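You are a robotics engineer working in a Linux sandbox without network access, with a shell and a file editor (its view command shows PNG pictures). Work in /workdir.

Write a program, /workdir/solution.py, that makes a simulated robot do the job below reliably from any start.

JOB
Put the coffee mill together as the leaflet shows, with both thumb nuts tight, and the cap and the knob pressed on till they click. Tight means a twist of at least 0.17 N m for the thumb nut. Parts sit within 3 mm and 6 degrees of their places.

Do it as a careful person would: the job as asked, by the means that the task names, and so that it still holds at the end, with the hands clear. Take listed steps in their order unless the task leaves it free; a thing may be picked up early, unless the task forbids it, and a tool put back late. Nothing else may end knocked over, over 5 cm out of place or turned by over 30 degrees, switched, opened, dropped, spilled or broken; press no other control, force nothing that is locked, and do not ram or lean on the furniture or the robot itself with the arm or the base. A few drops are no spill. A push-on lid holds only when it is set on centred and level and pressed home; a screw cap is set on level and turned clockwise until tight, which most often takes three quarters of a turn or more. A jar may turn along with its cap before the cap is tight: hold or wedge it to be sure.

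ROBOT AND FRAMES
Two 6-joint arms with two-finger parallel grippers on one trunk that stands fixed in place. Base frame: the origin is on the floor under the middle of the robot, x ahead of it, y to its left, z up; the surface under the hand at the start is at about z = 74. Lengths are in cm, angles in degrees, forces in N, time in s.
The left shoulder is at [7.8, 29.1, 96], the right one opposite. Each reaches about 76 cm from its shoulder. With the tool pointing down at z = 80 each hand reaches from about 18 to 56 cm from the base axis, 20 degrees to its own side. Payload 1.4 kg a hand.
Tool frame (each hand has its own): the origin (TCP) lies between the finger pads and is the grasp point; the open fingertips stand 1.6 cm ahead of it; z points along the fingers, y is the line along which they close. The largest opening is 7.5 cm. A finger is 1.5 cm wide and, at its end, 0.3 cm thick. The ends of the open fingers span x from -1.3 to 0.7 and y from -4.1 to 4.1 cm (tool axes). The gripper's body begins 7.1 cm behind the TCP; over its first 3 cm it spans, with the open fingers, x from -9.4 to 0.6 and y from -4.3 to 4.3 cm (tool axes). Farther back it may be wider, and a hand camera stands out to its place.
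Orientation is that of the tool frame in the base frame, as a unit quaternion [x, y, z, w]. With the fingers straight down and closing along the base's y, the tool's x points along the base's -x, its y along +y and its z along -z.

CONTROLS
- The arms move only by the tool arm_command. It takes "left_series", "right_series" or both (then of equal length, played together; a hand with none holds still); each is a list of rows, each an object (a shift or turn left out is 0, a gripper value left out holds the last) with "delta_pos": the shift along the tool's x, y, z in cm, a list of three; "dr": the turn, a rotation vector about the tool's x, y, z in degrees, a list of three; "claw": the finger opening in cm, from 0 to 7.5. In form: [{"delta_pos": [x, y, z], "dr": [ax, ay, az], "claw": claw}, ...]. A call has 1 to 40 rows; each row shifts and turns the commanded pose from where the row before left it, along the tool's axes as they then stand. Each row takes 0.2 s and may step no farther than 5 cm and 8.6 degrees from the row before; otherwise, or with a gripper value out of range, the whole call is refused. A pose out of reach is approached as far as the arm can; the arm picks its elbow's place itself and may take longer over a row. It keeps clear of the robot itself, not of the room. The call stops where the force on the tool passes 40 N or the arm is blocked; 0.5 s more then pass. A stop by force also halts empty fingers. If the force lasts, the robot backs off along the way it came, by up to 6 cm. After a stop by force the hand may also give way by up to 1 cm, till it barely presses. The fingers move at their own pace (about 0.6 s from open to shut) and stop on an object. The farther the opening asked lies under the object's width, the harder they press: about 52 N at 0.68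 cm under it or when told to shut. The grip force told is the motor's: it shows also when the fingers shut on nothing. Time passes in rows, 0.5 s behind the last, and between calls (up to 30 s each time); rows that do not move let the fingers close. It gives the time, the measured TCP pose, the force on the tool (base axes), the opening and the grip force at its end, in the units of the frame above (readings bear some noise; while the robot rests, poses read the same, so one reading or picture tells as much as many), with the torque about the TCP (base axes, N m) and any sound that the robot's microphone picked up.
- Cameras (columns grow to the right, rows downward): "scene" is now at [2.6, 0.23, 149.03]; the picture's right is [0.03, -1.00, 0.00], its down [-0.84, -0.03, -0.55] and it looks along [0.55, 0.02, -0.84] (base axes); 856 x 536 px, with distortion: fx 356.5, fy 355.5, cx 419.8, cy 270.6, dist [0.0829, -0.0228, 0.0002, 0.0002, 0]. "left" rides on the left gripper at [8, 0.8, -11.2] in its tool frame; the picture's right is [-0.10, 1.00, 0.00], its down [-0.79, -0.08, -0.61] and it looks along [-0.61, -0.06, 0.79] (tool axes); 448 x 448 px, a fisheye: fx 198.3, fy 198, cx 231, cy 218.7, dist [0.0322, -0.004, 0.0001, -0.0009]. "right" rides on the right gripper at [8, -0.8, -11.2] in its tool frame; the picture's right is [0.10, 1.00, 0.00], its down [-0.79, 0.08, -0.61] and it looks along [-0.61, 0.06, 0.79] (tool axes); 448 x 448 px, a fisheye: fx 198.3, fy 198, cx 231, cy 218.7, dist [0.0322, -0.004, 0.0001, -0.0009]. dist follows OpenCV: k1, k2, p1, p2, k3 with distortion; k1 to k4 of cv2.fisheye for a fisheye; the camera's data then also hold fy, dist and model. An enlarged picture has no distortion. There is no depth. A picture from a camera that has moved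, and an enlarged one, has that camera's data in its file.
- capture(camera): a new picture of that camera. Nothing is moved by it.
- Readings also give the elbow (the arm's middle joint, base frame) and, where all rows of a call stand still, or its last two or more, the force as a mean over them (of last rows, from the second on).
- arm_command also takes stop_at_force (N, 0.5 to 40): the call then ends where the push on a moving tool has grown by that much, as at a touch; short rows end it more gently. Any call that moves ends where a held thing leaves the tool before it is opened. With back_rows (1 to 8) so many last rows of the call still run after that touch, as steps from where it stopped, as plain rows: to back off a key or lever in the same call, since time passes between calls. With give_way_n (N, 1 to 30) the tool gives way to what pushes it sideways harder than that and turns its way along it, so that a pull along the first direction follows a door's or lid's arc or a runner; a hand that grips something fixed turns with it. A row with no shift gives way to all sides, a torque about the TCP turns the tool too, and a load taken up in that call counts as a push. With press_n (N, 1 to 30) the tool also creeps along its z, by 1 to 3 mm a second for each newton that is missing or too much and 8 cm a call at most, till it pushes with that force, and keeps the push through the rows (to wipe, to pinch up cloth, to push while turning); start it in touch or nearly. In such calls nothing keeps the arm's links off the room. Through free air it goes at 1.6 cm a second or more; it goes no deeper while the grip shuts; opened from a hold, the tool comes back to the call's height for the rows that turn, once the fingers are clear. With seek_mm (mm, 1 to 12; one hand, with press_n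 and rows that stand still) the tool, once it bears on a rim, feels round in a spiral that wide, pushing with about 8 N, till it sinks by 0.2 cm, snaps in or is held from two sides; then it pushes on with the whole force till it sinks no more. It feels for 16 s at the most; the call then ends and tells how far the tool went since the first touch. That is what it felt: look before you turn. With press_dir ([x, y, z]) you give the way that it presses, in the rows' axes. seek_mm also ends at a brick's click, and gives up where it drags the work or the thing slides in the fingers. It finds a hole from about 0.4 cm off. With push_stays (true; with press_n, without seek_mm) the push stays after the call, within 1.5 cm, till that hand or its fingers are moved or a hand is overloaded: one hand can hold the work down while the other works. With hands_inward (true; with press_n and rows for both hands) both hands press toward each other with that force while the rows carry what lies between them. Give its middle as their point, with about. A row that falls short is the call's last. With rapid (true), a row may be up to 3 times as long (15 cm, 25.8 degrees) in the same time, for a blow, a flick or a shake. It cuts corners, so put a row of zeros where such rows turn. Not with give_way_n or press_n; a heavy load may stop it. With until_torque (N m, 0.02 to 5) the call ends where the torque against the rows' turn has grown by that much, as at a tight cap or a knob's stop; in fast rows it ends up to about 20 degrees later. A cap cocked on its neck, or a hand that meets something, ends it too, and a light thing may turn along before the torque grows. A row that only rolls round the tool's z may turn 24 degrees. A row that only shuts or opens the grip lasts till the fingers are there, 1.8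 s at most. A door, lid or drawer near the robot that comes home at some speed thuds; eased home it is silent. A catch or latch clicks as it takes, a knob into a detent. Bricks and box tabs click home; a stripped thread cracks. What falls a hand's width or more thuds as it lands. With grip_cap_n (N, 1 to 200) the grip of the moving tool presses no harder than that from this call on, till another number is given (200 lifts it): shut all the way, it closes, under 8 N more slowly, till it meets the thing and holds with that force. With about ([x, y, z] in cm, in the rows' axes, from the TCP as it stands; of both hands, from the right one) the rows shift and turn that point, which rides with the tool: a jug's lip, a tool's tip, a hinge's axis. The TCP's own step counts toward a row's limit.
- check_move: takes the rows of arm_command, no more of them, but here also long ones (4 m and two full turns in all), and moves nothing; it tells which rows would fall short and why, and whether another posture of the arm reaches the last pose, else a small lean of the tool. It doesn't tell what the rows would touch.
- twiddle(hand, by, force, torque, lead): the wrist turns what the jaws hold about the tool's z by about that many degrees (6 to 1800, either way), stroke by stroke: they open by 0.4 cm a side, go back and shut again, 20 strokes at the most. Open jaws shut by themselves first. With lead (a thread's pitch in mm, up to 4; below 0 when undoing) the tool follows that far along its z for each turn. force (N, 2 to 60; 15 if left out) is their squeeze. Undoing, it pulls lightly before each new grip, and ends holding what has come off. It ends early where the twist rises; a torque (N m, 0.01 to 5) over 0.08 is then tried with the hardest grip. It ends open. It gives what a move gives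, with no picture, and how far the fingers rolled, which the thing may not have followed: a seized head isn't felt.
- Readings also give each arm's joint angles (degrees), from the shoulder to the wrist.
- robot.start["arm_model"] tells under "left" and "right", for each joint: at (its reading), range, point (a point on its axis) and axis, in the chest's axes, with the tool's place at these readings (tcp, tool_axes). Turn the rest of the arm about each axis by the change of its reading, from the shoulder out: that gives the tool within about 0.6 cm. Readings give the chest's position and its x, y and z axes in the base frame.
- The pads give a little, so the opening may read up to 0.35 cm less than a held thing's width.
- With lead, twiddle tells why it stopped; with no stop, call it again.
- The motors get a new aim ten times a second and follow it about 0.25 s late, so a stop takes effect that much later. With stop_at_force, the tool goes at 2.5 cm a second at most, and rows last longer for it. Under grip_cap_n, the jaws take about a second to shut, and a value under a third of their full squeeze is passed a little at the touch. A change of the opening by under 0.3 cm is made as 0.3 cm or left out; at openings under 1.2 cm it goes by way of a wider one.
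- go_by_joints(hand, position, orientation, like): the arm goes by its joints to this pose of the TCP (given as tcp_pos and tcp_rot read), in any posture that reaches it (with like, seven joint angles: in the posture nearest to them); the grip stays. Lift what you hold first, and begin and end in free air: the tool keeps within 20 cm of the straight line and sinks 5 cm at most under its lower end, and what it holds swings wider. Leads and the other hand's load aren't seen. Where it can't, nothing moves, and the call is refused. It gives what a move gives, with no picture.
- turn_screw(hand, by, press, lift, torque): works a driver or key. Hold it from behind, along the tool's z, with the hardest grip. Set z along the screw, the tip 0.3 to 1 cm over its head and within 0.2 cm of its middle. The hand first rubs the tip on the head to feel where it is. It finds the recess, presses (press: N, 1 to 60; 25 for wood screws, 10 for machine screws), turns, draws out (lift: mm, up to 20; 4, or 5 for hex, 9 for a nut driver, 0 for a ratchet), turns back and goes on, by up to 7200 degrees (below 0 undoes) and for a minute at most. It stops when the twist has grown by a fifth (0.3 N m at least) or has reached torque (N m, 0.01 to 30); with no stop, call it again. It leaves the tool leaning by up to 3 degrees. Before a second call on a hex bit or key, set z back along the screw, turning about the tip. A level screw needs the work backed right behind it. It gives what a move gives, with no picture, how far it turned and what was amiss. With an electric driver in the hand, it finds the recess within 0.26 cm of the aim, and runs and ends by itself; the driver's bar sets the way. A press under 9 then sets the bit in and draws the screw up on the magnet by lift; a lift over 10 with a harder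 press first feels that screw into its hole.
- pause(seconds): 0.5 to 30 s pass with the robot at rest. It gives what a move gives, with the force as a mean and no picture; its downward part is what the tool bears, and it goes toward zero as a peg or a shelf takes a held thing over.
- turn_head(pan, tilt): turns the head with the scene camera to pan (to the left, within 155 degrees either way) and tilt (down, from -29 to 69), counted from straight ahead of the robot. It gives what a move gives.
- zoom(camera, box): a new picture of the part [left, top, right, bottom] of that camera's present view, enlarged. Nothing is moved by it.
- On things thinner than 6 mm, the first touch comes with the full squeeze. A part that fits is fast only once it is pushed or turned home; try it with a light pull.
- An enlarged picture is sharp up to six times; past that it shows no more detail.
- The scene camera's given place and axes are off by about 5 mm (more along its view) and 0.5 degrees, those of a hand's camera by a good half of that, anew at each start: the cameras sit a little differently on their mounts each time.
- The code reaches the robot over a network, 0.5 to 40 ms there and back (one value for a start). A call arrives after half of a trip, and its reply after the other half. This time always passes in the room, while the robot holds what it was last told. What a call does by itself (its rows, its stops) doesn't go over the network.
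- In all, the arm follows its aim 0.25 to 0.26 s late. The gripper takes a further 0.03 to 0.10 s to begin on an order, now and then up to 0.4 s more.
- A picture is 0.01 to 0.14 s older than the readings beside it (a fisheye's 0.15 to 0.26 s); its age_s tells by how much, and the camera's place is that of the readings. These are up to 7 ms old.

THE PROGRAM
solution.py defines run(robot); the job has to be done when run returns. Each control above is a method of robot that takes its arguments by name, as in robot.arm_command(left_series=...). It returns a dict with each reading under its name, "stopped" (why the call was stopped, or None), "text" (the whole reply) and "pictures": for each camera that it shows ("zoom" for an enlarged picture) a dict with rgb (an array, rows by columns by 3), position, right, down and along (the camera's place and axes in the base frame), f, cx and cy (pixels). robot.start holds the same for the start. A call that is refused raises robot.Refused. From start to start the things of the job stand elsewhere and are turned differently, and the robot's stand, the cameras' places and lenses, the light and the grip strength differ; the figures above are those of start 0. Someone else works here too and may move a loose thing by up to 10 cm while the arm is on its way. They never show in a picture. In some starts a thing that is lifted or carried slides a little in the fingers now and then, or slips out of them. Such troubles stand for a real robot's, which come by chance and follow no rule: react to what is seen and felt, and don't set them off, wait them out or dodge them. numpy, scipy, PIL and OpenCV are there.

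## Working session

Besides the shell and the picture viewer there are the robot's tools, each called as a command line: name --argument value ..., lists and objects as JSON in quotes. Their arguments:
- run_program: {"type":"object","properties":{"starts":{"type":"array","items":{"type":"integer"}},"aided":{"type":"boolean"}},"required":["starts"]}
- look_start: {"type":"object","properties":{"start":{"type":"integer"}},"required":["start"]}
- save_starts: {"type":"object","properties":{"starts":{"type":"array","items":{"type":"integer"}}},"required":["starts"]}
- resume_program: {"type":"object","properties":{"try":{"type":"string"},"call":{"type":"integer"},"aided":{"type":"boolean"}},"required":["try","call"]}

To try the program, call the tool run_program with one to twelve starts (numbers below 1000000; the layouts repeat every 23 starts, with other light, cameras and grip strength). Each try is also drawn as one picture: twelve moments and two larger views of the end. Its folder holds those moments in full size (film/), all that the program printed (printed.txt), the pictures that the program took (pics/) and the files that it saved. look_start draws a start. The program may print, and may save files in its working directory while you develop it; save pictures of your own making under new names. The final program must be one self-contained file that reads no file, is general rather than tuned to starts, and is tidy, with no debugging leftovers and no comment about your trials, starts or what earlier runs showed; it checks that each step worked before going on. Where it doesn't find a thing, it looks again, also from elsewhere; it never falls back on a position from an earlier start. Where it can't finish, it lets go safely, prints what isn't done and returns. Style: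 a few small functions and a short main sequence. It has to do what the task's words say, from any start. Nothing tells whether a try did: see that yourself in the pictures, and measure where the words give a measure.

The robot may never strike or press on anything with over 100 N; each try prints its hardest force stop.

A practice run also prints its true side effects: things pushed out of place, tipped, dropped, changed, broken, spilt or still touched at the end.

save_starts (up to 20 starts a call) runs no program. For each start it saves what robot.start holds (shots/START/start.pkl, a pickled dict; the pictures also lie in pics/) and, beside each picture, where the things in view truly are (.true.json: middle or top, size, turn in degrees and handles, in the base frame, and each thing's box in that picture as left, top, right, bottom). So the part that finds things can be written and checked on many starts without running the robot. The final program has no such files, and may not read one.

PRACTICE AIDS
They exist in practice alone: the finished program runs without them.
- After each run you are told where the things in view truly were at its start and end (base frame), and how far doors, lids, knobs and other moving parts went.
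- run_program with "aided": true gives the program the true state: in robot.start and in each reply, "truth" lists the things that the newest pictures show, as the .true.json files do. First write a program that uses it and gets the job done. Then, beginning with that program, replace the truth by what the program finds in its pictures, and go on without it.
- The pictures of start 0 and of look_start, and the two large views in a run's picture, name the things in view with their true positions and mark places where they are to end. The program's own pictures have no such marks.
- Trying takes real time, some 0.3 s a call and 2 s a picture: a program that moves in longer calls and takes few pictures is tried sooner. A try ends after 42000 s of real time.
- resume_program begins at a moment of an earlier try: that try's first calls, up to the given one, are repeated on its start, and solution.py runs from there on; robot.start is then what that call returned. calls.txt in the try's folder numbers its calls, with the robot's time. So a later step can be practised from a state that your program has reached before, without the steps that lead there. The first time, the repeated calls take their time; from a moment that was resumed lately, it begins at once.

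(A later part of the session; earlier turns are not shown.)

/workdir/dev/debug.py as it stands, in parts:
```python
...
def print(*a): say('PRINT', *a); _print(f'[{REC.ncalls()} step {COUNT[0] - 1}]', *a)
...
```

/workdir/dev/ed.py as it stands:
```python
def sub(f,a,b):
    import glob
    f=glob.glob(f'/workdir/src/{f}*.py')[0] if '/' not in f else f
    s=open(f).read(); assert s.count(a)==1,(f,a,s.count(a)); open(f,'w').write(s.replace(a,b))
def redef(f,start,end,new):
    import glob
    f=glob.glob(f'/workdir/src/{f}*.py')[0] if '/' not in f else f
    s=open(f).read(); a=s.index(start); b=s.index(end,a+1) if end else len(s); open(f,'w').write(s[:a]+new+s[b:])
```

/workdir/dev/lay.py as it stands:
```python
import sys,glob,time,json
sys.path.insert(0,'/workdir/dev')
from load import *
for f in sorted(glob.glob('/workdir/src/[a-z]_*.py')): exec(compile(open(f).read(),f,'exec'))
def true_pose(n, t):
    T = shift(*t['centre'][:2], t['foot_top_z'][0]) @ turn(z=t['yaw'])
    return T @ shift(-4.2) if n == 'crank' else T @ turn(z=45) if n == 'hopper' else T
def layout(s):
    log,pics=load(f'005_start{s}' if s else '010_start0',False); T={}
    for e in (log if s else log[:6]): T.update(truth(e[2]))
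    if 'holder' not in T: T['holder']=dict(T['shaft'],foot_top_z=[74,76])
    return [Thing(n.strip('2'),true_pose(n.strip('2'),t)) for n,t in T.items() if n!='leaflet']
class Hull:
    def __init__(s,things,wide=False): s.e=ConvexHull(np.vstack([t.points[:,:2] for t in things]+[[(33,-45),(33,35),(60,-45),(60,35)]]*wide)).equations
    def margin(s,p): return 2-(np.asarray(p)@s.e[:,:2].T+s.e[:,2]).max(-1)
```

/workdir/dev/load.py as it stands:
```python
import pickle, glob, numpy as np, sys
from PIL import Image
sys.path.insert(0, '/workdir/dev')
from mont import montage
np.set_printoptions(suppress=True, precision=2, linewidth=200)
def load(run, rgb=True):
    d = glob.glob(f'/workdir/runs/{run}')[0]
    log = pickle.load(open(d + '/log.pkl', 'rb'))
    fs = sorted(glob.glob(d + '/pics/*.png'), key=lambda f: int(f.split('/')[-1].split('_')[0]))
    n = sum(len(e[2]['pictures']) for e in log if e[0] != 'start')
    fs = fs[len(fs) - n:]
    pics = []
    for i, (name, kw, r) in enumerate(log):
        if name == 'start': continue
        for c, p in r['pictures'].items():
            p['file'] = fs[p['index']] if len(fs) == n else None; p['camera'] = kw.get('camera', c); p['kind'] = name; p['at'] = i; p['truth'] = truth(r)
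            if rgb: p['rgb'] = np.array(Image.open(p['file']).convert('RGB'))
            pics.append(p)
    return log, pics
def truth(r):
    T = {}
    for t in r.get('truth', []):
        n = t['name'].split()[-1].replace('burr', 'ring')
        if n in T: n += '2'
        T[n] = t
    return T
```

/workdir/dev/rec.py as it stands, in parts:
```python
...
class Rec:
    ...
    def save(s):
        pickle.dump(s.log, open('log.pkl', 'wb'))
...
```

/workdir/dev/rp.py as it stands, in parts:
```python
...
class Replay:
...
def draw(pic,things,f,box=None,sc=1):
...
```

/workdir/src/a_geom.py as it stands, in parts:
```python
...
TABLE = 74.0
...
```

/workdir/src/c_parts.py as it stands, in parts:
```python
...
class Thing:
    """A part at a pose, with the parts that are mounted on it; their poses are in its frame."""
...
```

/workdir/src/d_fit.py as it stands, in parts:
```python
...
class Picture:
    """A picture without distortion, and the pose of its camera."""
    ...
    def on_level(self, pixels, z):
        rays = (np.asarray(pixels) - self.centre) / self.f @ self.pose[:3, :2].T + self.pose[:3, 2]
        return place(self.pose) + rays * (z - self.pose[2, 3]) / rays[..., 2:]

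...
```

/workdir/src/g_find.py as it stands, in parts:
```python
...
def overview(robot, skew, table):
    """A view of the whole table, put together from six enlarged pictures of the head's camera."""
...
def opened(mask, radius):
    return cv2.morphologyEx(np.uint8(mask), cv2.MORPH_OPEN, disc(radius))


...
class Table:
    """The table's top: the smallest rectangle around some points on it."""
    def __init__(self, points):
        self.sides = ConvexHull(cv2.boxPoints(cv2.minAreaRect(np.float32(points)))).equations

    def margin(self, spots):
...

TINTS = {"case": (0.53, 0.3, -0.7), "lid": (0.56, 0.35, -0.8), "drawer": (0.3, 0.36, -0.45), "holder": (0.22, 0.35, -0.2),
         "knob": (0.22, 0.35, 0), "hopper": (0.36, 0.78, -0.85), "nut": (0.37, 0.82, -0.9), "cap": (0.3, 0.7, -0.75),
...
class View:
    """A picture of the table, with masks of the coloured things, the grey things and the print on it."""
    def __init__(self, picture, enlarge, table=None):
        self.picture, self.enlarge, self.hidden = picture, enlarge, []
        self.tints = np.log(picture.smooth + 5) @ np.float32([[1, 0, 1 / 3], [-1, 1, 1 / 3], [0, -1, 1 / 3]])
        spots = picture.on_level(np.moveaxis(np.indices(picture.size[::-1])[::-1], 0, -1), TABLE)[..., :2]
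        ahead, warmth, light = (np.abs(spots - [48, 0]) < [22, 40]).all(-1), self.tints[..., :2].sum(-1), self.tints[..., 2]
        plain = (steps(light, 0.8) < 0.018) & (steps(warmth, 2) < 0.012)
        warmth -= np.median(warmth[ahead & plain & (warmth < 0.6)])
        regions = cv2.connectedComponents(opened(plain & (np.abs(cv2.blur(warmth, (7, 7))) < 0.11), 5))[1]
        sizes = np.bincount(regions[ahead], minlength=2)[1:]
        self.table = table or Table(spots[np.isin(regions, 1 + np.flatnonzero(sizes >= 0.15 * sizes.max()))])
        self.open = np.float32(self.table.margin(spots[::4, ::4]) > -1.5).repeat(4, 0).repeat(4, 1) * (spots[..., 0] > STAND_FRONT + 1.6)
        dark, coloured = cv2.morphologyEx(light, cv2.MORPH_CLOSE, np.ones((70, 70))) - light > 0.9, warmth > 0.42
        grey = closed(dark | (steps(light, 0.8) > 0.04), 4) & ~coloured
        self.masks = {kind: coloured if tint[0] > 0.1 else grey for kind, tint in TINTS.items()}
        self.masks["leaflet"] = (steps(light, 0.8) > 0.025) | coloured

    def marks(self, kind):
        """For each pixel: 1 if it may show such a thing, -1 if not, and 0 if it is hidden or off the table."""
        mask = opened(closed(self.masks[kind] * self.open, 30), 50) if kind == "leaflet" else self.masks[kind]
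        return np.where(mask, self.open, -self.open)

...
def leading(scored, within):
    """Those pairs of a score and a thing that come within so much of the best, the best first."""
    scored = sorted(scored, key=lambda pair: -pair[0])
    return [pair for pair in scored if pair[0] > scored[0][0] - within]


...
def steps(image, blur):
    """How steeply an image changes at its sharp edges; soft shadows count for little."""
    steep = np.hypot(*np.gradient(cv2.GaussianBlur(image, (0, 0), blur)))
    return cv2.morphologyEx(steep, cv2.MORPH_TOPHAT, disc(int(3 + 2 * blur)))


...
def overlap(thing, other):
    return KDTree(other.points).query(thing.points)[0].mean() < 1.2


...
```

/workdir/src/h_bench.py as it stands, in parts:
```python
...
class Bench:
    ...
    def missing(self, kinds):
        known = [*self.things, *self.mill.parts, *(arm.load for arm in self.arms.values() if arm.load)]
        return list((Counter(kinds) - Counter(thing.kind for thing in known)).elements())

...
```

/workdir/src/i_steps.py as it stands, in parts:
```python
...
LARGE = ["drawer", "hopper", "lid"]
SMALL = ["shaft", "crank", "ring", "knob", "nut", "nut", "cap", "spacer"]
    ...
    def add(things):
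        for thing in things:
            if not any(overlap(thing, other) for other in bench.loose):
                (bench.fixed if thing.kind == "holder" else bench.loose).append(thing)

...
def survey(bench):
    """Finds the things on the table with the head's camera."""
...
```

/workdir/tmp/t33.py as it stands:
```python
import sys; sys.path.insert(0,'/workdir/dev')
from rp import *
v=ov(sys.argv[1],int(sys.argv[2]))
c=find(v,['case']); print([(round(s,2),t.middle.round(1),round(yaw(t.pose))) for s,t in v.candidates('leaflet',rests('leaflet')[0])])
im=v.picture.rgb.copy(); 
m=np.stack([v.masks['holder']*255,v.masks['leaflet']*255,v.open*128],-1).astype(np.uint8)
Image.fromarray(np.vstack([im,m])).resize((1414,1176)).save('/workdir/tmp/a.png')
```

View /workdir/tmp/a.png

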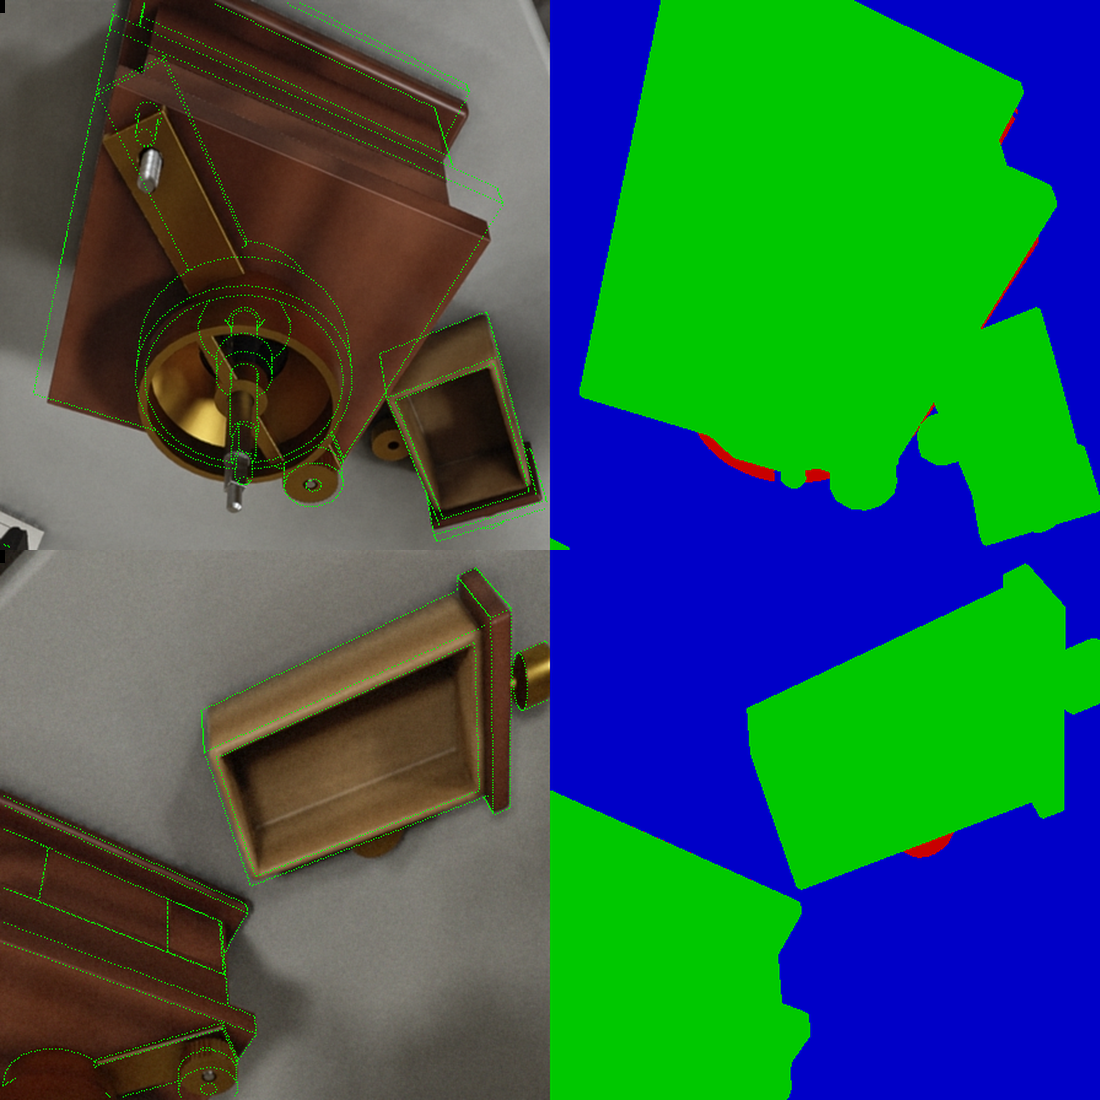

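```bash
cd /workdir; ls runs/051_start38/pics | grep scene.png | head -3; sed -i 's/v.masks\[.leaflet.\]\*255/v.masks["ring"]*255/' tmp/t33.py; python tmp/t33.py 051_start38 $(ls runs/051_start38/pics | grep scene.png | sed -n 2p | cut -c1-3)
```

```text
000_scene.png
006_scene.png
079_scene.png
[(0, array([ 77.2, -19.5,  86.9]), -1), (0, array([ 77.2, -19.5,  86.9]), -1), (np.float64(0.58), array([ 76.4, -18.5,  87.3]), -4), (np.float64(0.56), array([ 77.5, -19.5,  86.6]), 3), (np.float64(0.33), array([ 76.9, -18.2,  86.4]), -10), (np.float64(0.27), array([ 74.2, -16.2,  86.4]), -28), (np.float64(0.22), array([ 82. , -18.3,  86.5]), 21), (np.float64(0.32), array([ 70.3, -13.5,  86.3]), -37), (np.float64(0.16), array([ 68.4, -13.4,  86.5]), -60), (np.float64(0.26), array([ 82.1, -16.6,  86.5]), 35), (np.float64(0.16), array([ 80. , -16.2,  86.7]), 56), (np.float64(0.19), array([ 75. , -11.8,  86.6]), -63), (np.float64(0.16), array([ 81.3, -17. ,  86.8]), 53), (np.float64(0.18), array([ 82.6, -10.9,  86.5]), -70), (np.float64(0.24), array([74.8, -9.7, 86.4]), 77)]
```

View /workdir/tmp/a.png

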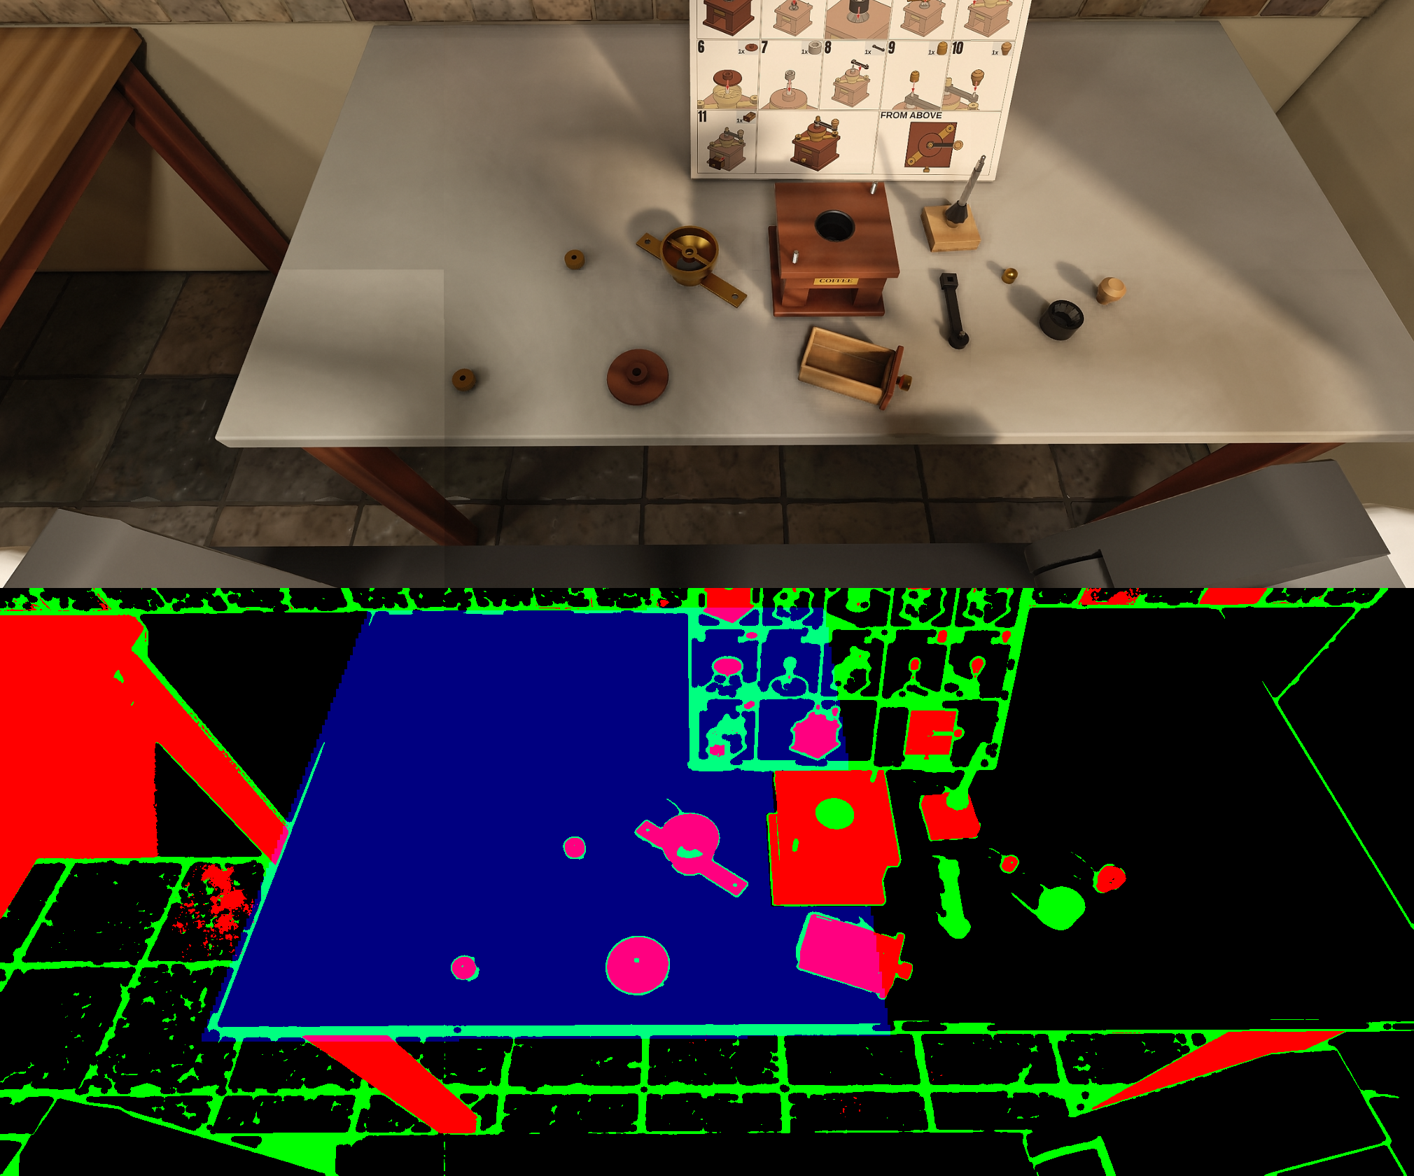

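```bash
cd /workdir; ls runs/*/o*.png | sed 's/.*start//;s/\/.*//' | sort -nu | tr '\n' ' '; echo; ls runs/*/o*.png | wc -l; ls -d runs/*/pics | wc -l; ls shots | tr '\n' ' '; du -sh runs; df -h /workdir | tail -1; grep -n "overview" dev/debug.py
```

```text
0 1 3 5 8 9 11 25 27 28 29 35 46 47 48 49 50 51 52 53 54 56 57 69 70 72 74 75 76 77 78 79 81 98 101 102 103 115 116 117 118 119 120 121 122 207 208 210 211 213 215 217 218 300 302 303 305 400 401 402 403 415 507 508 509 515 
494
36
0 1 10 11 12 2 23 24 25 3 4 46 47 5 6 7 8 9 3.5G	runs
/dev/vda        252G  5.0G   77G   7% /
74:wrap_fn('overview', after=lambda r, *a: LAST.update(overview=r.picture))
81:    if 'overview' not in LAST: return
82:    p = LAST['overview']; im = p.rgb.copy(); REC.note('overview', pose=p.pose, things=[plain(t) for t in bench.things], call=REC.ncalls()); cv2.imwrite(f'o{REC.ncalls():04d}.png', im[..., ::-1])
```

```bash
cd /workdir; mkdir -p tmp/ov; cat > tmp/t39.py <<'E'
# gathers the first overview of each start number
import sys; sys.path.insert(0,'/workdir/dev')
from rp import *
import pickle,re,lay
lay.View=lambda p,*a:type('V',(),dict(picture=p))()
done={int(os.path.basename(f)[:-4]) for f in glob.glob('/workdir/tmp/ov/*.pkl')}
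for d in sorted(glob.glob('/workdir/runs/*start*'),reverse=True):
    n=int(re.findall(r'start(\d+)',d)[0]); run=os.path.basename(d)
    if n in done: continue
    ks=[k for k in sorted(int(os.path.basename(f).split('_')[0]) for f in glob.glob(f'{d}/pics/*scene.png')) if os.path.exists(f'{d}/pics/{k+6:03d}_zoom.png')]
    try:
        if ks: p=overview(Replay(run,ks[0]),np.eye(4),None).picture; rgb,pose=p.rgb,p.pose
        else:
            kw=[kw for name,kw,r in pickle.load(open(f'{d}/log.pkl','rb')) if name=='note' and kw['what']=='overview'][0]
            rgb,pose=np.array(Image.open(f"{d}/o{kw['call']:04d}.png").convert('RGB')),kw['pose']
    except Exception as e: continue
    if rgb.shape!=(840,2020,3): continue
    pickle.dump((rgb,pose),open(f'/workdir/tmp/ov/{n}.pkl','wb')); done.add(n)
print(len(done),sorted(done,key=lambda n:(n%23,n)))
E
python tmp/t39.py; python - <<'E'
import pickle,glob,os,cv2,numpy as np
from PIL import Image
ns=sorted((int(os.path.basename(f)[:-4]) for f in glob.glob('/workdir/tmp/ov/*.pkl')),key=lambda n:(n%23,n)); seen={}
for n in ns: seen.setdefault(n%23,n)
ims=[]
for l,n in list(seen.items())+[(15,38)]:
    im=cv2.resize(pickle.load(open(f'/workdir/tmp/ov/{n}.pkl','rb'))[0],(400,166),interpolation=cv2.INTER_AREA); cv2.putText(im,str(n),(3,15),0,.6,(0,255,0),2); ims.append(im)
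ims=(ims+[0*ims[0]]*24)[:24]
Image.fromarray(np.vstack([np.hstack(ims[i:i+4]) for i in range(0,24,4)])).save('/workdir/tmp/a.png')
E
```

```text
74 [0, 46, 69, 115, 207, 1, 47, 70, 116, 208, 300, 415, 507, 25, 48, 117, 508, 3, 49, 72, 118, 210, 302, 509, 27, 50, 119, 211, 303, 5, 28, 74, 120, 29, 75, 98, 121, 213, 305, 76, 122, 8, 54, 77, 215, 9, 78, 101, 400, 515, 56, 79, 102, 217, 401, 11, 57, 103, 218, 402, 35, 81, 403, 13, 14, 15, 38, 16, 17, 18, 19, 20, 21, 22]
```

View /workdir/tmp/a.png

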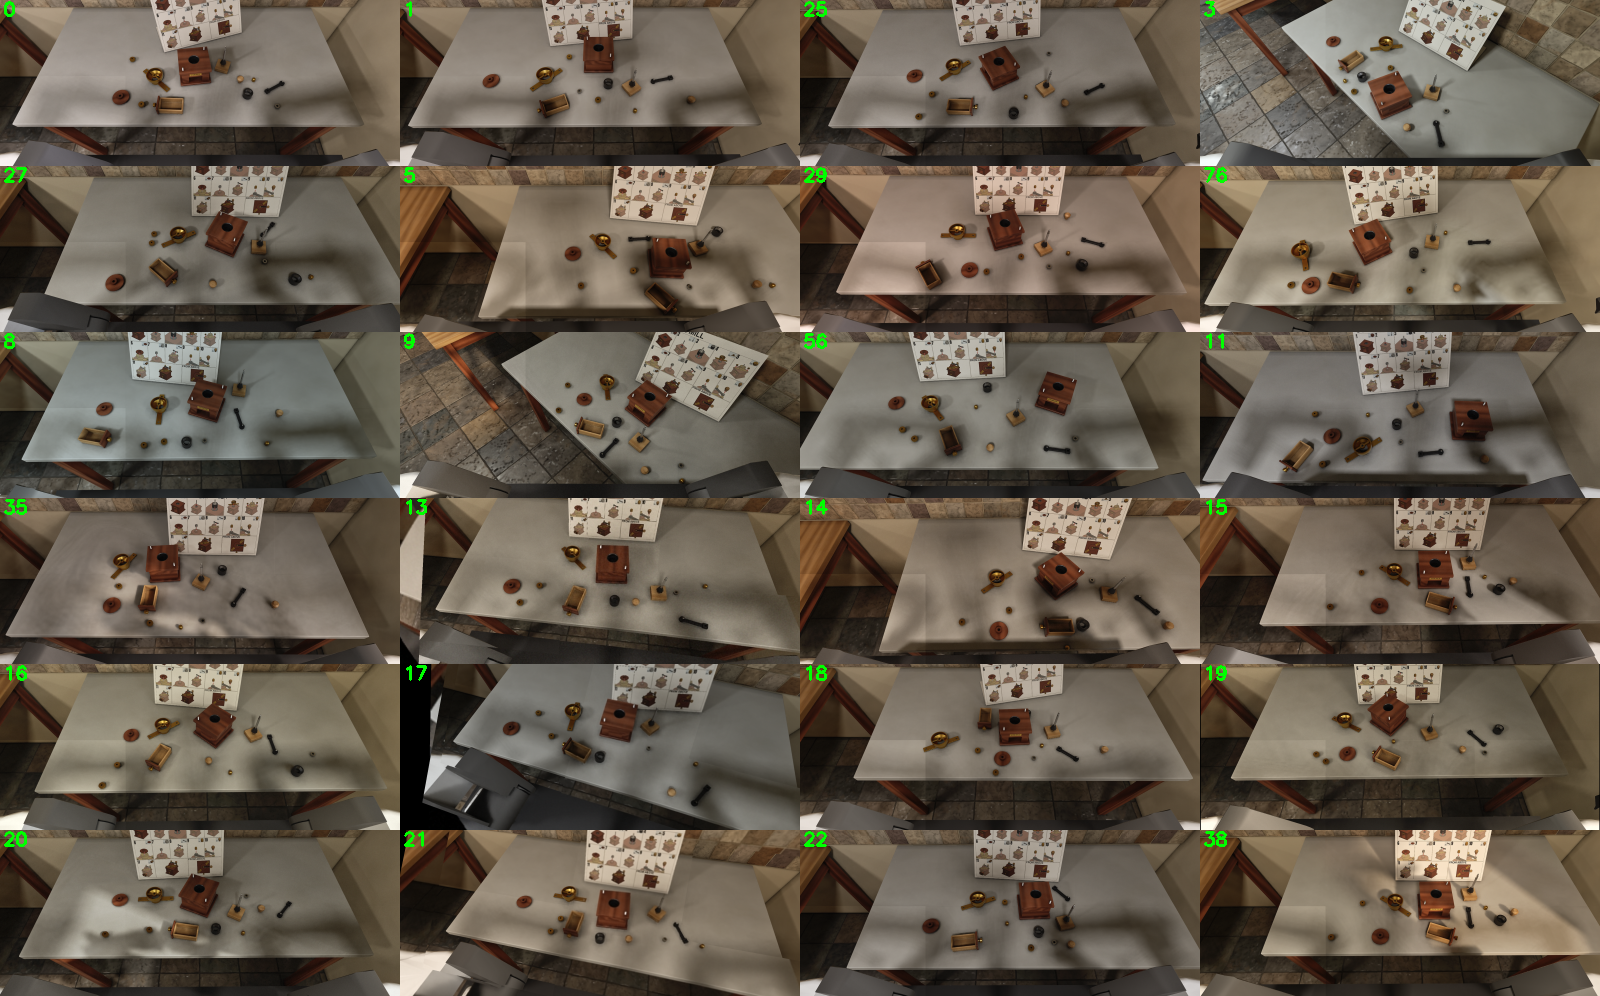

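```bash
cd /workdir; for n in 13 17 21; do rm tmp/ov/$n.pkl; done; sed -i 's/if os.path.exists(f.{d}\/pics\/{k+6:03d}_zoom.png.)\]/if k and os.path.exists(f"{d}\/pics\/{k+6:03d}_zoom.png")]/' tmp/t39.py; python tmp/t39.py | cut -c1-4; cat > tmp/t40.py <<'E'
import sys; sys.path.insert(0,'/workdir/dev')
from rp import *
import pickle
def load(n):
    rgb,pose=pickle.load(open(f'/workdir/tmp/ov/{n}.pkl','rb')); return Picture(dict(rgb=rgb,f=1000,cx=1010,cy=430),pose)
NS=sorted((int(os.path.basename(f)[:-4]) for f in glob.glob('/workdir/tmp/ov/*.pkl')),key=lambda n:(n%23,n))
if __name__=='__main__':
  for n in NS:
    picture=load(n)
    tints = np.log(picture.smooth + 5) @ np.float32([[1, 0, 1 / 3], [-1, 1, 1 / 3], [0, -1, 1 / 3]])
    spots = picture.on_level(np.moveaxis(np.indices(picture.size[::-1])[::-1], 0, -1), TABLE)[..., :2]
    ahead, warmth, light = (np.abs(spots - [48, 0]) < [22, 40]).all(-1), tints[..., :2].sum(-1), tints[..., 2]
    plain = (steps(light, 0.8) < 0.018) & (steps(warmth, 2) < 0.012)
    warmth -= np.median(warmth[ahead & plain & (warmth < 0.6)]); out=[]; w=cv2.blur(warmth, (7, 7))
    for th in .11,.16,.22,.3:
        regions = cv2.connectedComponents(opened(plain & (np.abs(w) < th), 5))[1]
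        sizes = np.bincount(regions[ahead], minlength=2)[1:]; m=np.isin(regions, 1 + np.flatnonzero(sizes >= 0.15 * sizes.max()))
        out.append('x'.join(str(round(v)) for v in sorted(cv2.minAreaRect(np.float32(spots[m]))[1])))
    print(n,*out,np.percentile(w[m&ahead],[2,98]).round(2),end=' | ',flush=True)
E
python tmp/t40.py
```

```text
74 [
0 72x140 73x140 74x140 93x197 [-0.03  0.11] | 46 73x140 73x140 73x140 73x140 [-0.03  0.06] | 69 71x140 71x140 71x140 71x140 [-0.03  0.05] | 115 72x140 72x140 72x140 72x140 [-0.03  0.06] | 207 72x140 72x140 72x140 72x140 [-0.03  0.07] | 1 72x140 72x140 72x140 90x200 [-0.04  0.13] | 47 72x140 72x140 72x140 72x141 [-0.03  0.1 ] | 70 71x138 71x138 71x138 71x139 [-0.08  0.13] | 116 73x142 73x142 73x142 73x142 [-0.03  0.06] | 208 72x140 72x140 73x140 73x140 [-0.05  0.09] | 300 71x139 71x139 71x139 71x139 [-0.03  0.07] | 415 72x137 72x137 86x199 86x199 [-0.04  0.18] | 507 72x140 72x140 72x140 90x195 [-0.03  0.08] | 25 71x138 71x138 91x194 93x190 [-0.03  0.14] | 48 72x140 72x140 93x195 94x192 [-0.04  0.18] | 117 71x138 71x138 71x139 71x139 [-0.05  0.17] | 508 70x138 71x139 71x139 72x139 [-0.05  0.17] | 3 71x138 72x138 72x138 72x138 [-0.04  0.04] | 49 72x140 72x140 72x140 72x140 [-0.05  0.03] | 72 71x138 71x139 71x139 71x139 [-0.04  0.04] | 118 71x143 71x143 71x143 71x143 [-0.04  0.07] | 210 72x150 81x153 81x153 81x153 [-0.08  0.13] | 302 73x141 73x141 73x141 73x141 [-0.05  0.04] | 509 72x137 72x140 72x140 72x140 [-0.1   0.05] | 27 74x143 74x143 74x143 74x143 [-0.03  0.21] | 50 72x139 72x139 72x139 72x139 [-0.04  0.07] | 119 73x144 73x143 73x143 73x143 [-0.03  0.06] | 211 70x138 70x138 70x138 70x138 [-0.04  0.09] | 303 71x140 72x140 72x140 72x140 [-0.03  0.09] | 5 71x139 71x139 71x139 71x139 [-0.03  0.16] | 28 72x140 72x140 72x140 72x140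 [-0.03  0.17] | 74 74x142 74x142 75x142 75x142 [-0.03  0.14] | 120 70x138 70x138 70x138 70x138 [-0.05  0.13] | 29 70x138 71x138 71x138 90x189 [-0.04  0.18] | 75 71x138 71x138 71x138 71x138 [-0.05  0.07] | 98 72x140 72x140 72x140 72x140 [-0.04  0.14] | 121 72x140 72x140 72x140 72x140 [-0.04  0.12] | 213 72x139 72x139 73x139 73x139 [-0.03  0.16] | 305 71x139 71x139 71x139 71x139 [-0.03  0.07] | 76 71x139 71x139 71x139 93x197 [-0.07  0.13] | 122 71x140 71x141 72x141 72x141 [-0.03  0.05] | 8 72x140 73x140 88x196 90x193 [-0.03  0.12] | 54 72x139 72x139 72x139 72x139 [-0.03  0.06] | 77 72x140 72x140 72x141 72x141 [-0.03  0.15] | 215 73x141 73x141 73x141 88x190 [-0.04  0.08] | 9 71x125 71x132 71x132 71x132 [-0.02  0.03] | 78 72x127 72x133 72x133 72x133 [-0.02  0.02] | 101 72x126 72x128 72x133 72x133 [-0.03  0.03] | 400 72x124 72x130 72x130 72x130 [-0.07  0.03] | 515 73x127 73x133 73x133 73x133 [-0.02  0.03] | 56 73x142 73x142 73x142 73x142 [-0.03  0.09] | 79 72x139 72x139 72x139 72x139 [-0.03  0.12] | 102 72x140 73x140 73x140 73x140 [-0.06  0.18] | 217 72x140 72x140 72x140 72x140 [-0.05  0.13] | 401 70x138 70x138 70x138 70x138 [-0.04  0.21] | 11 71x138 71x138 71x138 87x203 [-0.03  0.11] | 57 72x140 72x141 81x194 87x204 [-0.03  0.13] | 103 71x138 71x138 71x138 71x138 [-0.03  0.07] | 218 72x141 72x141 72x141 72x141 [-0.03  0.11] | 402 71x139 71x139 71x139 71x139 [-0.02  0.07] | 35 71x139 71x139 71x139 71x139 [-0.03  0.07] | 81 72x140 72x140 72x140 88x198 [-0.06  0.2 ] | 403 73x139 73x139 74x146 76x153 [-0.05  0.2 ] | 13 71x140 72x140 72x140 72x140 [-0.03  0.06] | 14 71x139 71x139 71x139 71x139 [-0.03  0.11] | 15 72x140 72x140 72x140 72x140 [-0.05  0.09] | 38 73x74 73x142 73x142 73x142 [-0.05  0.14] | 16 71x139 71x139 71x139 71x139 [-0.03  0.06] | 17 71x140 71x140 71x140 72x140 [-0.04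  0.16] | 18 70x138 70x138 70x138 70x138 [-0.03  0.06] | 19 71x139 71x139 71x139 71x139 [-0.04  0.05] | 20 72x140 72x140 72x140 72x140 [-0.08  0.1 ] | 21 71x139 71x139 71x139 71x139 [-0.03  0.07] | 22 70x139 71x139 71x139 71x139 [-0.03  0.16] | 
```

```bash
cd /workdir; cat > tmp/e9.py <<'E'
import sys; sys.path.insert(0,'/workdir/dev')
from ed import *
sub('g_find','''TINTS = {''','''def find_table(spots, ahead, plain, off_colour):
    """The top that the plain regions ahead fill best. Sunlight may tint a part of it, so more and more colour is let pass."""
    def rated(limit):
        regions = cv2.connectedComponents(opened(plain & (off_colour < limit), 5))[1]
        sizes = np.bincount(regions[ahead], minlength=2)[1:]
        top = np.isin(regions, 1 + np.flatnonzero(sizes >= 0.15 * sizes.max()))
        table = Table(spots[top])
        return np.sum(areas * (2 * top - (table.margin(spots) > 0))), table

    areas = np.abs(np.linalg.det(np.stack(np.gradient(spots, axis=(0, 1)), -1)))
    return leading([rated(limit) for limit in (0.08, 0.11, 0.16, 0.22, 0.3)], 1)[0][1]


TINTS = {''')
sub('g_find','''        regions = cv2.connectedComponents(opened(plain & (np.abs(cv2.blur(warmth, (7, 7))) < 0.11), 5))[1]
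        sizes = np.bincount(regions[ahead], minlength=2)[1:]
        self.table = table or Table(spots[np.isin(regions, 1 + np.flatnonzero(sizes >= 0.15 * sizes.max()))])
''','''        self.table = table or find_table(spots, ahead, plain, np.abs(cv2.blur(warmth, (7, 7))))
''')
E
python tmp/e9.py; cat > tmp/t41.py <<'E'
import sys; sys.path.insert(0,'/workdir/tmp')
from t40 import *
import lay
l0=lay.leading
def l(s,w):
    global SC; SC=[round(x[0]/100) for x in s]; return l0(s,w)
lay.leading=l
for n in NS[int(sys.argv[1])::2]:
    v=View(load(n),None); s=v.table.sides; d=sorted({round(-s[i,2]-s[j,2]) for i in range(4) for j in range(4) if s[i,:2]@s[j,:2]<-.9})
    if not (69<=d[0]<=75 and 136<=d[1]<=144) or n in (38,57,48,415,25,8,403): print(n,d,SC,flush=True)
E
python tmp/t41.py 0 > tmp/o1.txt & python tmp/t41.py 1; wait; cat tmp/o1.txt
```

```text
415 [86, 199] [40, 42, 45, 43, 57]
25 [71, 138] [41, 43, 50, 35, 42]
210 [72, 150] [19, 28, 13, 14, 14]
8 [73, 140] [41, 44, 46, 32, 42]
9 [71, 132] [25, 26, 28, 28, 28]
101 [72, 133] [24, 25, 27, 29, 29]
515 [73, 133] [25, 27, 29, 29, 29]
48 [72, 140] [42, 44, 46, 38, 45]
78 [72, 133] [24, 26, 29, 30, 30]
400 [72, 130] [24, 27, 28, 28, 29]
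57 [72, 141] [31, 32, 45, 35, 41]
403 [74, 146] [32, 33, 35, 41, 38]
38 [73, 142] [16, 17, 36, 36, 36]
```

```bash
cd /workdir; cat > tmp/e10.py <<'E'
import sys; sys.path.insert(0,'/workdir/dev')
from ed import *
redef('g_find','def find_table','TINTS = {','''def find_table(spots, ahead, plain, off_colour):
    """The top of the table's size that the plain regions ahead make up. Sunlight may tint a part of it."""
    def within(limit):
        regions = cv2.connectedComponents(opened(plain & (off_colour < limit), 5))[1]
        sizes = np.bincount(regions[ahead], minlength=2)[1:]
        return Table(spots[np.isin(regions, 1 + np.flatnonzero(sizes >= 0.15 * sizes.max()))])

    return min(map(within, (0.08, 0.11, 0.14, 0.18, 0.23, 0.3)), key=lambda table: norm(table.size - TABLE_SIZE))


''')
sub('g_find','''        self.sides = ConvexHull(cv2.boxPoints(cv2.minAreaRect(np.float32(points)))).equations
''','''        rectangle = cv2.minAreaRect(np.float32(points))
        self.size, self.sides = np.sort(rectangle[1]), ConvexHull(cv2.boxPoints(rectangle)).equations
''')
E
python tmp/e10.py; grep -n "^TABLE" src/*.py
```

```text
src/a_geom.py:24:TABLE = 74.0
```

```bash
cd /workdir; sed -i '24s/.*/TABLE, TABLE_SIZE = 74.0, (71, 139)/' src/a_geom.py; sed -n 20,28p src/a_geom.py; cat > tmp/t42.py <<'E'
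import sys; sys.path.insert(0,'/workdir/tmp')
from t40 import *
import lay
class B(Bench):
    def __init__(s): s.robot=None; s.arms={}; s.mill,s.loose,s.fixed,s.table=None,[],[],None; s.doubted=[]; s.skew=np.eye(4)
r0=View.rate
def rate(s,t):
    x=r0(s,t); t.score=float(x); KEEP.append(t); return x
View.rate=rate; KEEP=[]; OUT={}
for n in ([int(a) for a in sys.argv[2:]] or NS)[int(sys.argv[1])::2]:
    p=load(n); lay.overview=lambda *a:View(p,lambda x:p)
    b=B(); survey(b)
    rival=lambda t: max([x.score for x in KEEP if x.kind==t.kind and not any(overlap(x,o) for o in b.things if o.kind==t.kind)]+[0])
    print(n,b.table.size.round(),'missing',b.missing(LARGE+SMALL+['holder','leaflet']),[(t.kind,round(t.score,2),round(rival(t),2)) for t in b.things if hasattr(t,'score') and t.kind!='leaflet' and (t.score<.6 or rival(t)>t.score-.1)],flush=True); KEEP.clear()
    pickle.dump([(t.kind,t.pose) for t in b.things],open(f'/workdir/tmp/ov/{n}.res','wb'))
E
export OMP_NUM_THREADS=1; (python tmp/t42.py 0 > tmp/o1.txt 2>&1 & python tmp/t42.py 1 > tmp/o2.txt 2>&1; wait; echo done) 
```

```text
from scipy.spatial.transform import Rotation

# ---------------------------------------------------------------- poses (4 x 4, cm and degrees)

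TABLE, TABLE_SIZE = 74.0, (71, 139)


class Trouble(Exception):
    """A step did not go as it should."""
Still running in the background as job /tmp/bash_jobs.1000/fd622d8c9a21 (pid 6438).
```

```bash
cd /workdir; cat tmp/o1.txt tmp/o2.txt | grep -v "missing \[\] \[\]"; cat tmp/o1.txt tmp/o2.txt | wc -l; python - <<'E'
import pickle,glob,os,numpy as np
L={}
for f in glob.glob('/workdir/tmp/ov/*.res'):
    n=int(os.path.basename(f)[:-4]); L.setdefault(n%23,[]).append((n,pickle.load(open(f,'rb'))))
for l,rs in sorted(L.items()):
    n0,r0=rs[0]
    for n,r in rs[1:]:
        bad=[(k,round(min([np.linalg.norm(p[:2,3]-q[:2,3]) for k2,q in r0 if k2==k]+[99]),1)) for k,p in r]
        bad=[b for b in bad if b[1]>3.5]
        if bad: print(l,n0,n,bad)
E
```

```text
120 [ 70. 138.] missing [] [('holder', 0.66, 0.57)]
38 [ 73. 142.] missing ['spacer'] []
70 [ 71. 139.] missing [] [('holder', 0.7, 0.65)]
210 [ 72. 148.] missing ['drawer', 'leaflet'] [('cap', 0.6, 0.57), ('knob', 0.59, 0.4), ('spacer', 0.51, 0.46)]
77 [ 72. 140.] missing [] [('spacer', 0.54, 0.42)]
15 [ 71. 140.] missing ['spacer'] []
18 [ 70. 138.] missing ['ring'] []
74
3 49 210 [('cap', np.float64(68.1))]
```

```bash
cd /workdir; cat > tmp/t43.py <<'E'
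import sys; sys.path.insert(0,'/workdir/tmp')
from t40 import *
ims=[]
for n in map(int,sys.argv[1:]):
    p=load(n); th=[Thing(k,q) for k,q in pickle.load(open(f'/workdir/tmp/ov/{n}.res','rb'))]; v=View(p,None)
    draw(p,th,'/workdir/tmp/b.png'); m=np.stack([v.masks['holder']*255,(v.marks('leaflet')>0)*255,v.open*128],-1).astype(np.uint8)
    ims+=[np.array(Image.open('/workdir/tmp/b.png')),m]
im=np.vstack(ims); Image.fromarray(im).resize((im.shape[1]*6//10,im.shape[0]*6//10),Image.LANCZOS).save('/workdir/tmp/a.png')
E
python tmp/t43.py 210; ls -d runs/*start210
```

```text
runs/039_start210
runs/040_start210
runs/041_start210
runs/043_start210
runs/045_start210
```

View /workdir/tmp/a.png

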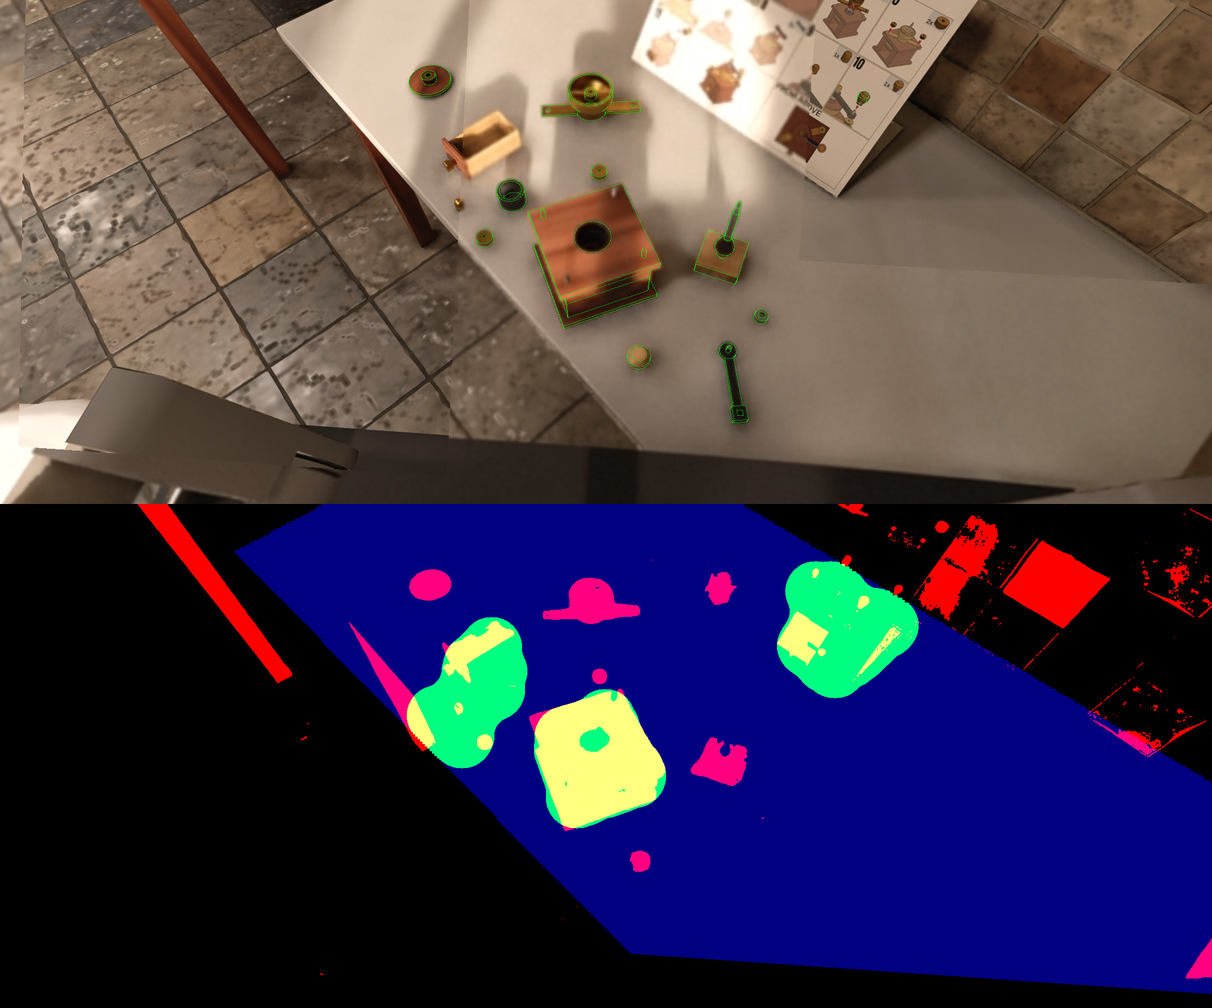

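```bash
cd /workdir; for d in runs/04[5-9]*start* runs/05*start*; do n=${d##*start}; [ -f $d/pics/006_zoom.png ] && rm -f tmp/ov/$n.pkl && echo -n "$n "; done; python tmp/t39.py | cut -c1-4; python tmp/t42.py 0 210
```

```text
210 415 403 415 116 118 119 122 13 17 21 74 [
210 [ 72. 140.] missing [] []
```

save_starts --starts '[600,601,602,603,604,605,606,607,608,609,610,611,612,613,614,615,616,617,618,619]'

```text
shots/600: start.pkl, pics/000_scene.true.json, pics/000_right.true.json, pics/000_left.true.json
shots/601: start.pkl, pics/000_scene.true.json, pics/000_right.true.json, pics/000_left.true.json
shots/602: start.pkl, pics/000_scene.true.json, pics/000_right.true.json, pics/000_left.true.json
shots/603: start.pkl, pics/000_scene.true.json, pics/000_right.true.json, pics/000_left.true.json
shots/604: start.pkl, pics/000_scene.true.json, pics/000_right.true.json, pics/000_left.true.json
shots/605: start.pkl, pics/000_scene.true.json, pics/000_right.true.json, pics/000_left.true.json
shots/606: start.pkl, pics/000_scene.true.json, pics/000_right.true.json, pics/000_left.true.json
shots/607: start.pkl, pics/000_scene.true.json, pics/000_right.true.json, pics/000_left.true.json
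shots/608: start.pkl, pics/000_scene.true.json, pics/000_right.true.json, pics/000_left.true.json
shots/609: start.pkl, pics/000_scene.true.json, pics/000_right.true.json, pics/000_left.true.json
shots/610: start.pkl, pics/000_scene.true.json, pics/000_right.true.json, pics/000_left.true.json
shots/611: start.pkl, pics/000_scene.true.json, pics/000_right.true.json, pics/000_left.true.json
shots/612: start.pkl, pics/000_scene.true.json, pics/000_right.true.json, pics/000_left.true.json
shots/613: start.pkl, pics/000_scene.true.json, pics/000_right.true.json, pics/000_left.true.json
shots/614: start.pkl, pics/000_scene.true.json, pics/000_right.true.json, pics/000_left.true.json
shots/615: start.pkl, pics/000_scene.true.json, pics/000_right.true.json, pics/000_left.true.json
shots/616: start.pkl, pics/000_scene.true.json, pics/000_right.true.json, pics/000_left.true.json
shots/617: start.pkl, pics/000_scene.true.json, pics/000_right.true.json, pics/000_left.true.json
shots/618: start.pkl, pics/000_scene.true.json, pics/000_right.true.json, pics/000_left.true.json
shots/619: start.pkl, pics/000_scene.true.json, pics/000_right.true.json, pics/000_left.true.json
```

save_starts --starts '[620,621,622,623,624,625,626,627,628,629,630,631,632,633,634,635,636,637,638,639]'

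```text
shots/620: start.pkl, pics/000_scene.true.json, pics/000_right.true.json, pics/000_left.true.json
shots/621: start.pkl, pics/000_scene.true.json, pics/000_right.true.json, pics/000_left.true.json
shots/622: start.pkl, pics/000_scene.true.json, pics/000_right.true.json, pics/000_left.true.json
shots/623: start.pkl, pics/000_scene.true.json, pics/000_right.true.json, pics/000_left.true.json
shots/624: start.pkl, pics/000_scene.true.json, pics/000_right.true.json, pics/000_left.true.json
shots/625: start.pkl, pics/000_scene.true.json, pics/000_right.true.json, pics/000_left.true.json
shots/626: start.pkl, pics/000_scene.true.json, pics/000_right.true.json, pics/000_left.true.json
shots/627: start.pkl, pics/000_scene.true.json, pics/000_right.true.json, pics/000_left.true.json
shots/628: start.pkl, pics/000_scene.true.json, pics/000_right.true.json, pics/000_left.true.json
shots/629: start.pkl, pics/000_scene.true.json, pics/000_right.true.json, pics/000_left.true.json
shots/630: start.pkl, pics/000_scene.true.json, pics/000_right.true.json, pics/000_left.true.json
shots/631: start.pkl, pics/000_scene.true.json, pics/000_right.true.json, pics/000_left.true.json
shots/632: start.pkl, pics/000_scene.true.json, pics/000_right.true.json, pics/000_left.true.json
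shots/633: start.pkl, pics/000_scene.true.json, pics/000_right.true.json, pics/000_left.true.json
shots/634: start.pkl, pics/000_scene.true.json, pics/000_right.true.json, pics/000_left.true.json
shots/635: start.pkl, pics/000_scene.true.json, pics/000_right.true.json, pics/000_left.true.json
shots/636: start.pkl, pics/000_scene.true.json, pics/000_right.true.json, pics/000_left.true.json
shots/637: start.pkl, pics/000_scene.true.json, pics/000_right.true.json, pics/000_left.true.json
shots/638: start.pkl, pics/000_scene.true.json, pics/000_right.true.json, pics/000_left.true.json
shots/639: start.pkl, pics/000_scene.true.json, pics/000_right.true.json, pics/000_left.true.json
```

save_starts --starts '[640,641,642,643,644,645,646,647,648,649,650,651,652,653,654,655,656,657,658,659]'

```text
shots/640: start.pkl, pics/000_scene.true.json, pics/000_right.true.json, pics/000_left.true.json
shots/641: start.pkl, pics/000_scene.true.json, pics/000_right.true.json, pics/000_left.true.json
shots/642: start.pkl, pics/000_scene.true.json, pics/000_right.true.json, pics/000_left.true.json
shots/643: start.pkl, pics/000_scene.true.json, pics/000_right.true.json, pics/000_left.true.json
shots/644: start.pkl, pics/000_scene.true.json, pics/000_right.true.json, pics/000_left.true.json
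shots/645: start.pkl, pics/000_scene.true.json, pics/000_right.true.json, pics/000_left.true.json
shots/646: start.pkl, pics/000_scene.true.json, pics/000_right.true.json, pics/000_left.true.json
shots/647: start.pkl, pics/000_scene.true.json, pics/000_right.true.json, pics/000_left.true.json
shots/648: start.pkl, pics/000_scene.true.json, pics/000_right.true.json, pics/000_left.true.json
shots/649: start.pkl, pics/000_scene.true.json, pics/000_right.true.json, pics/000_left.true.json
shots/650: start.pkl, pics/000_scene.true.json, pics/000_right.true.json, pics/000_left.true.json
shots/651: start.pkl, pics/000_scene.true.json, pics/000_right.true.json, pics/000_left.true.json
shots/652: start.pkl, pics/000_scene.true.json, pics/000_right.true.json, pics/000_left.true.json
shots/653: start.pkl, pics/000_scene.true.json, pics/000_right.true.json, pics/000_left.true.json
shots/654: start.pkl, pics/000_scene.true.json, pics/000_right.true.json, pics/000_left.true.json
shots/655: start.pkl, pics/000_scene.true.json, pics/000_right.true.json, pics/000_left.true.json
shots/656: start.pkl, pics/000_scene.true.json, pics/000_right.true.json, pics/000_left.true.json
shots/657: start.pkl, pics/000_scene.true.json, pics/000_right.true.json, pics/000_left.true.json
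shots/658: start.pkl, pics/000_scene.true.json, pics/000_right.true.json, pics/000_left.true.json
shots/659: start.pkl, pics/000_scene.true.json, pics/000_right.true.json, pics/000_left.true.json
```

```bash
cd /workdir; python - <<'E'
import cv2,numpy as np
from PIL import Image
ims=[]
for n in range(600,660):
    im=np.array(Image.open(f'/workdir/shots/{n}/pics/000_scene.png').convert('RGB'))[60:400,100:760]
    im=cv2.resize(im,(260,134),interpolation=cv2.INTER_AREA); cv2.putText(im,f'{n}/{n%23}',(3,15),0,.5,(0,255,0),2); ims.append(im)
Image.fromarray(np.vstack([np.hstack(ims[i:i+6]) for i in range(0,60,6)])).save('/workdir/tmp/a.png')
E
```

```text
(no output)
```

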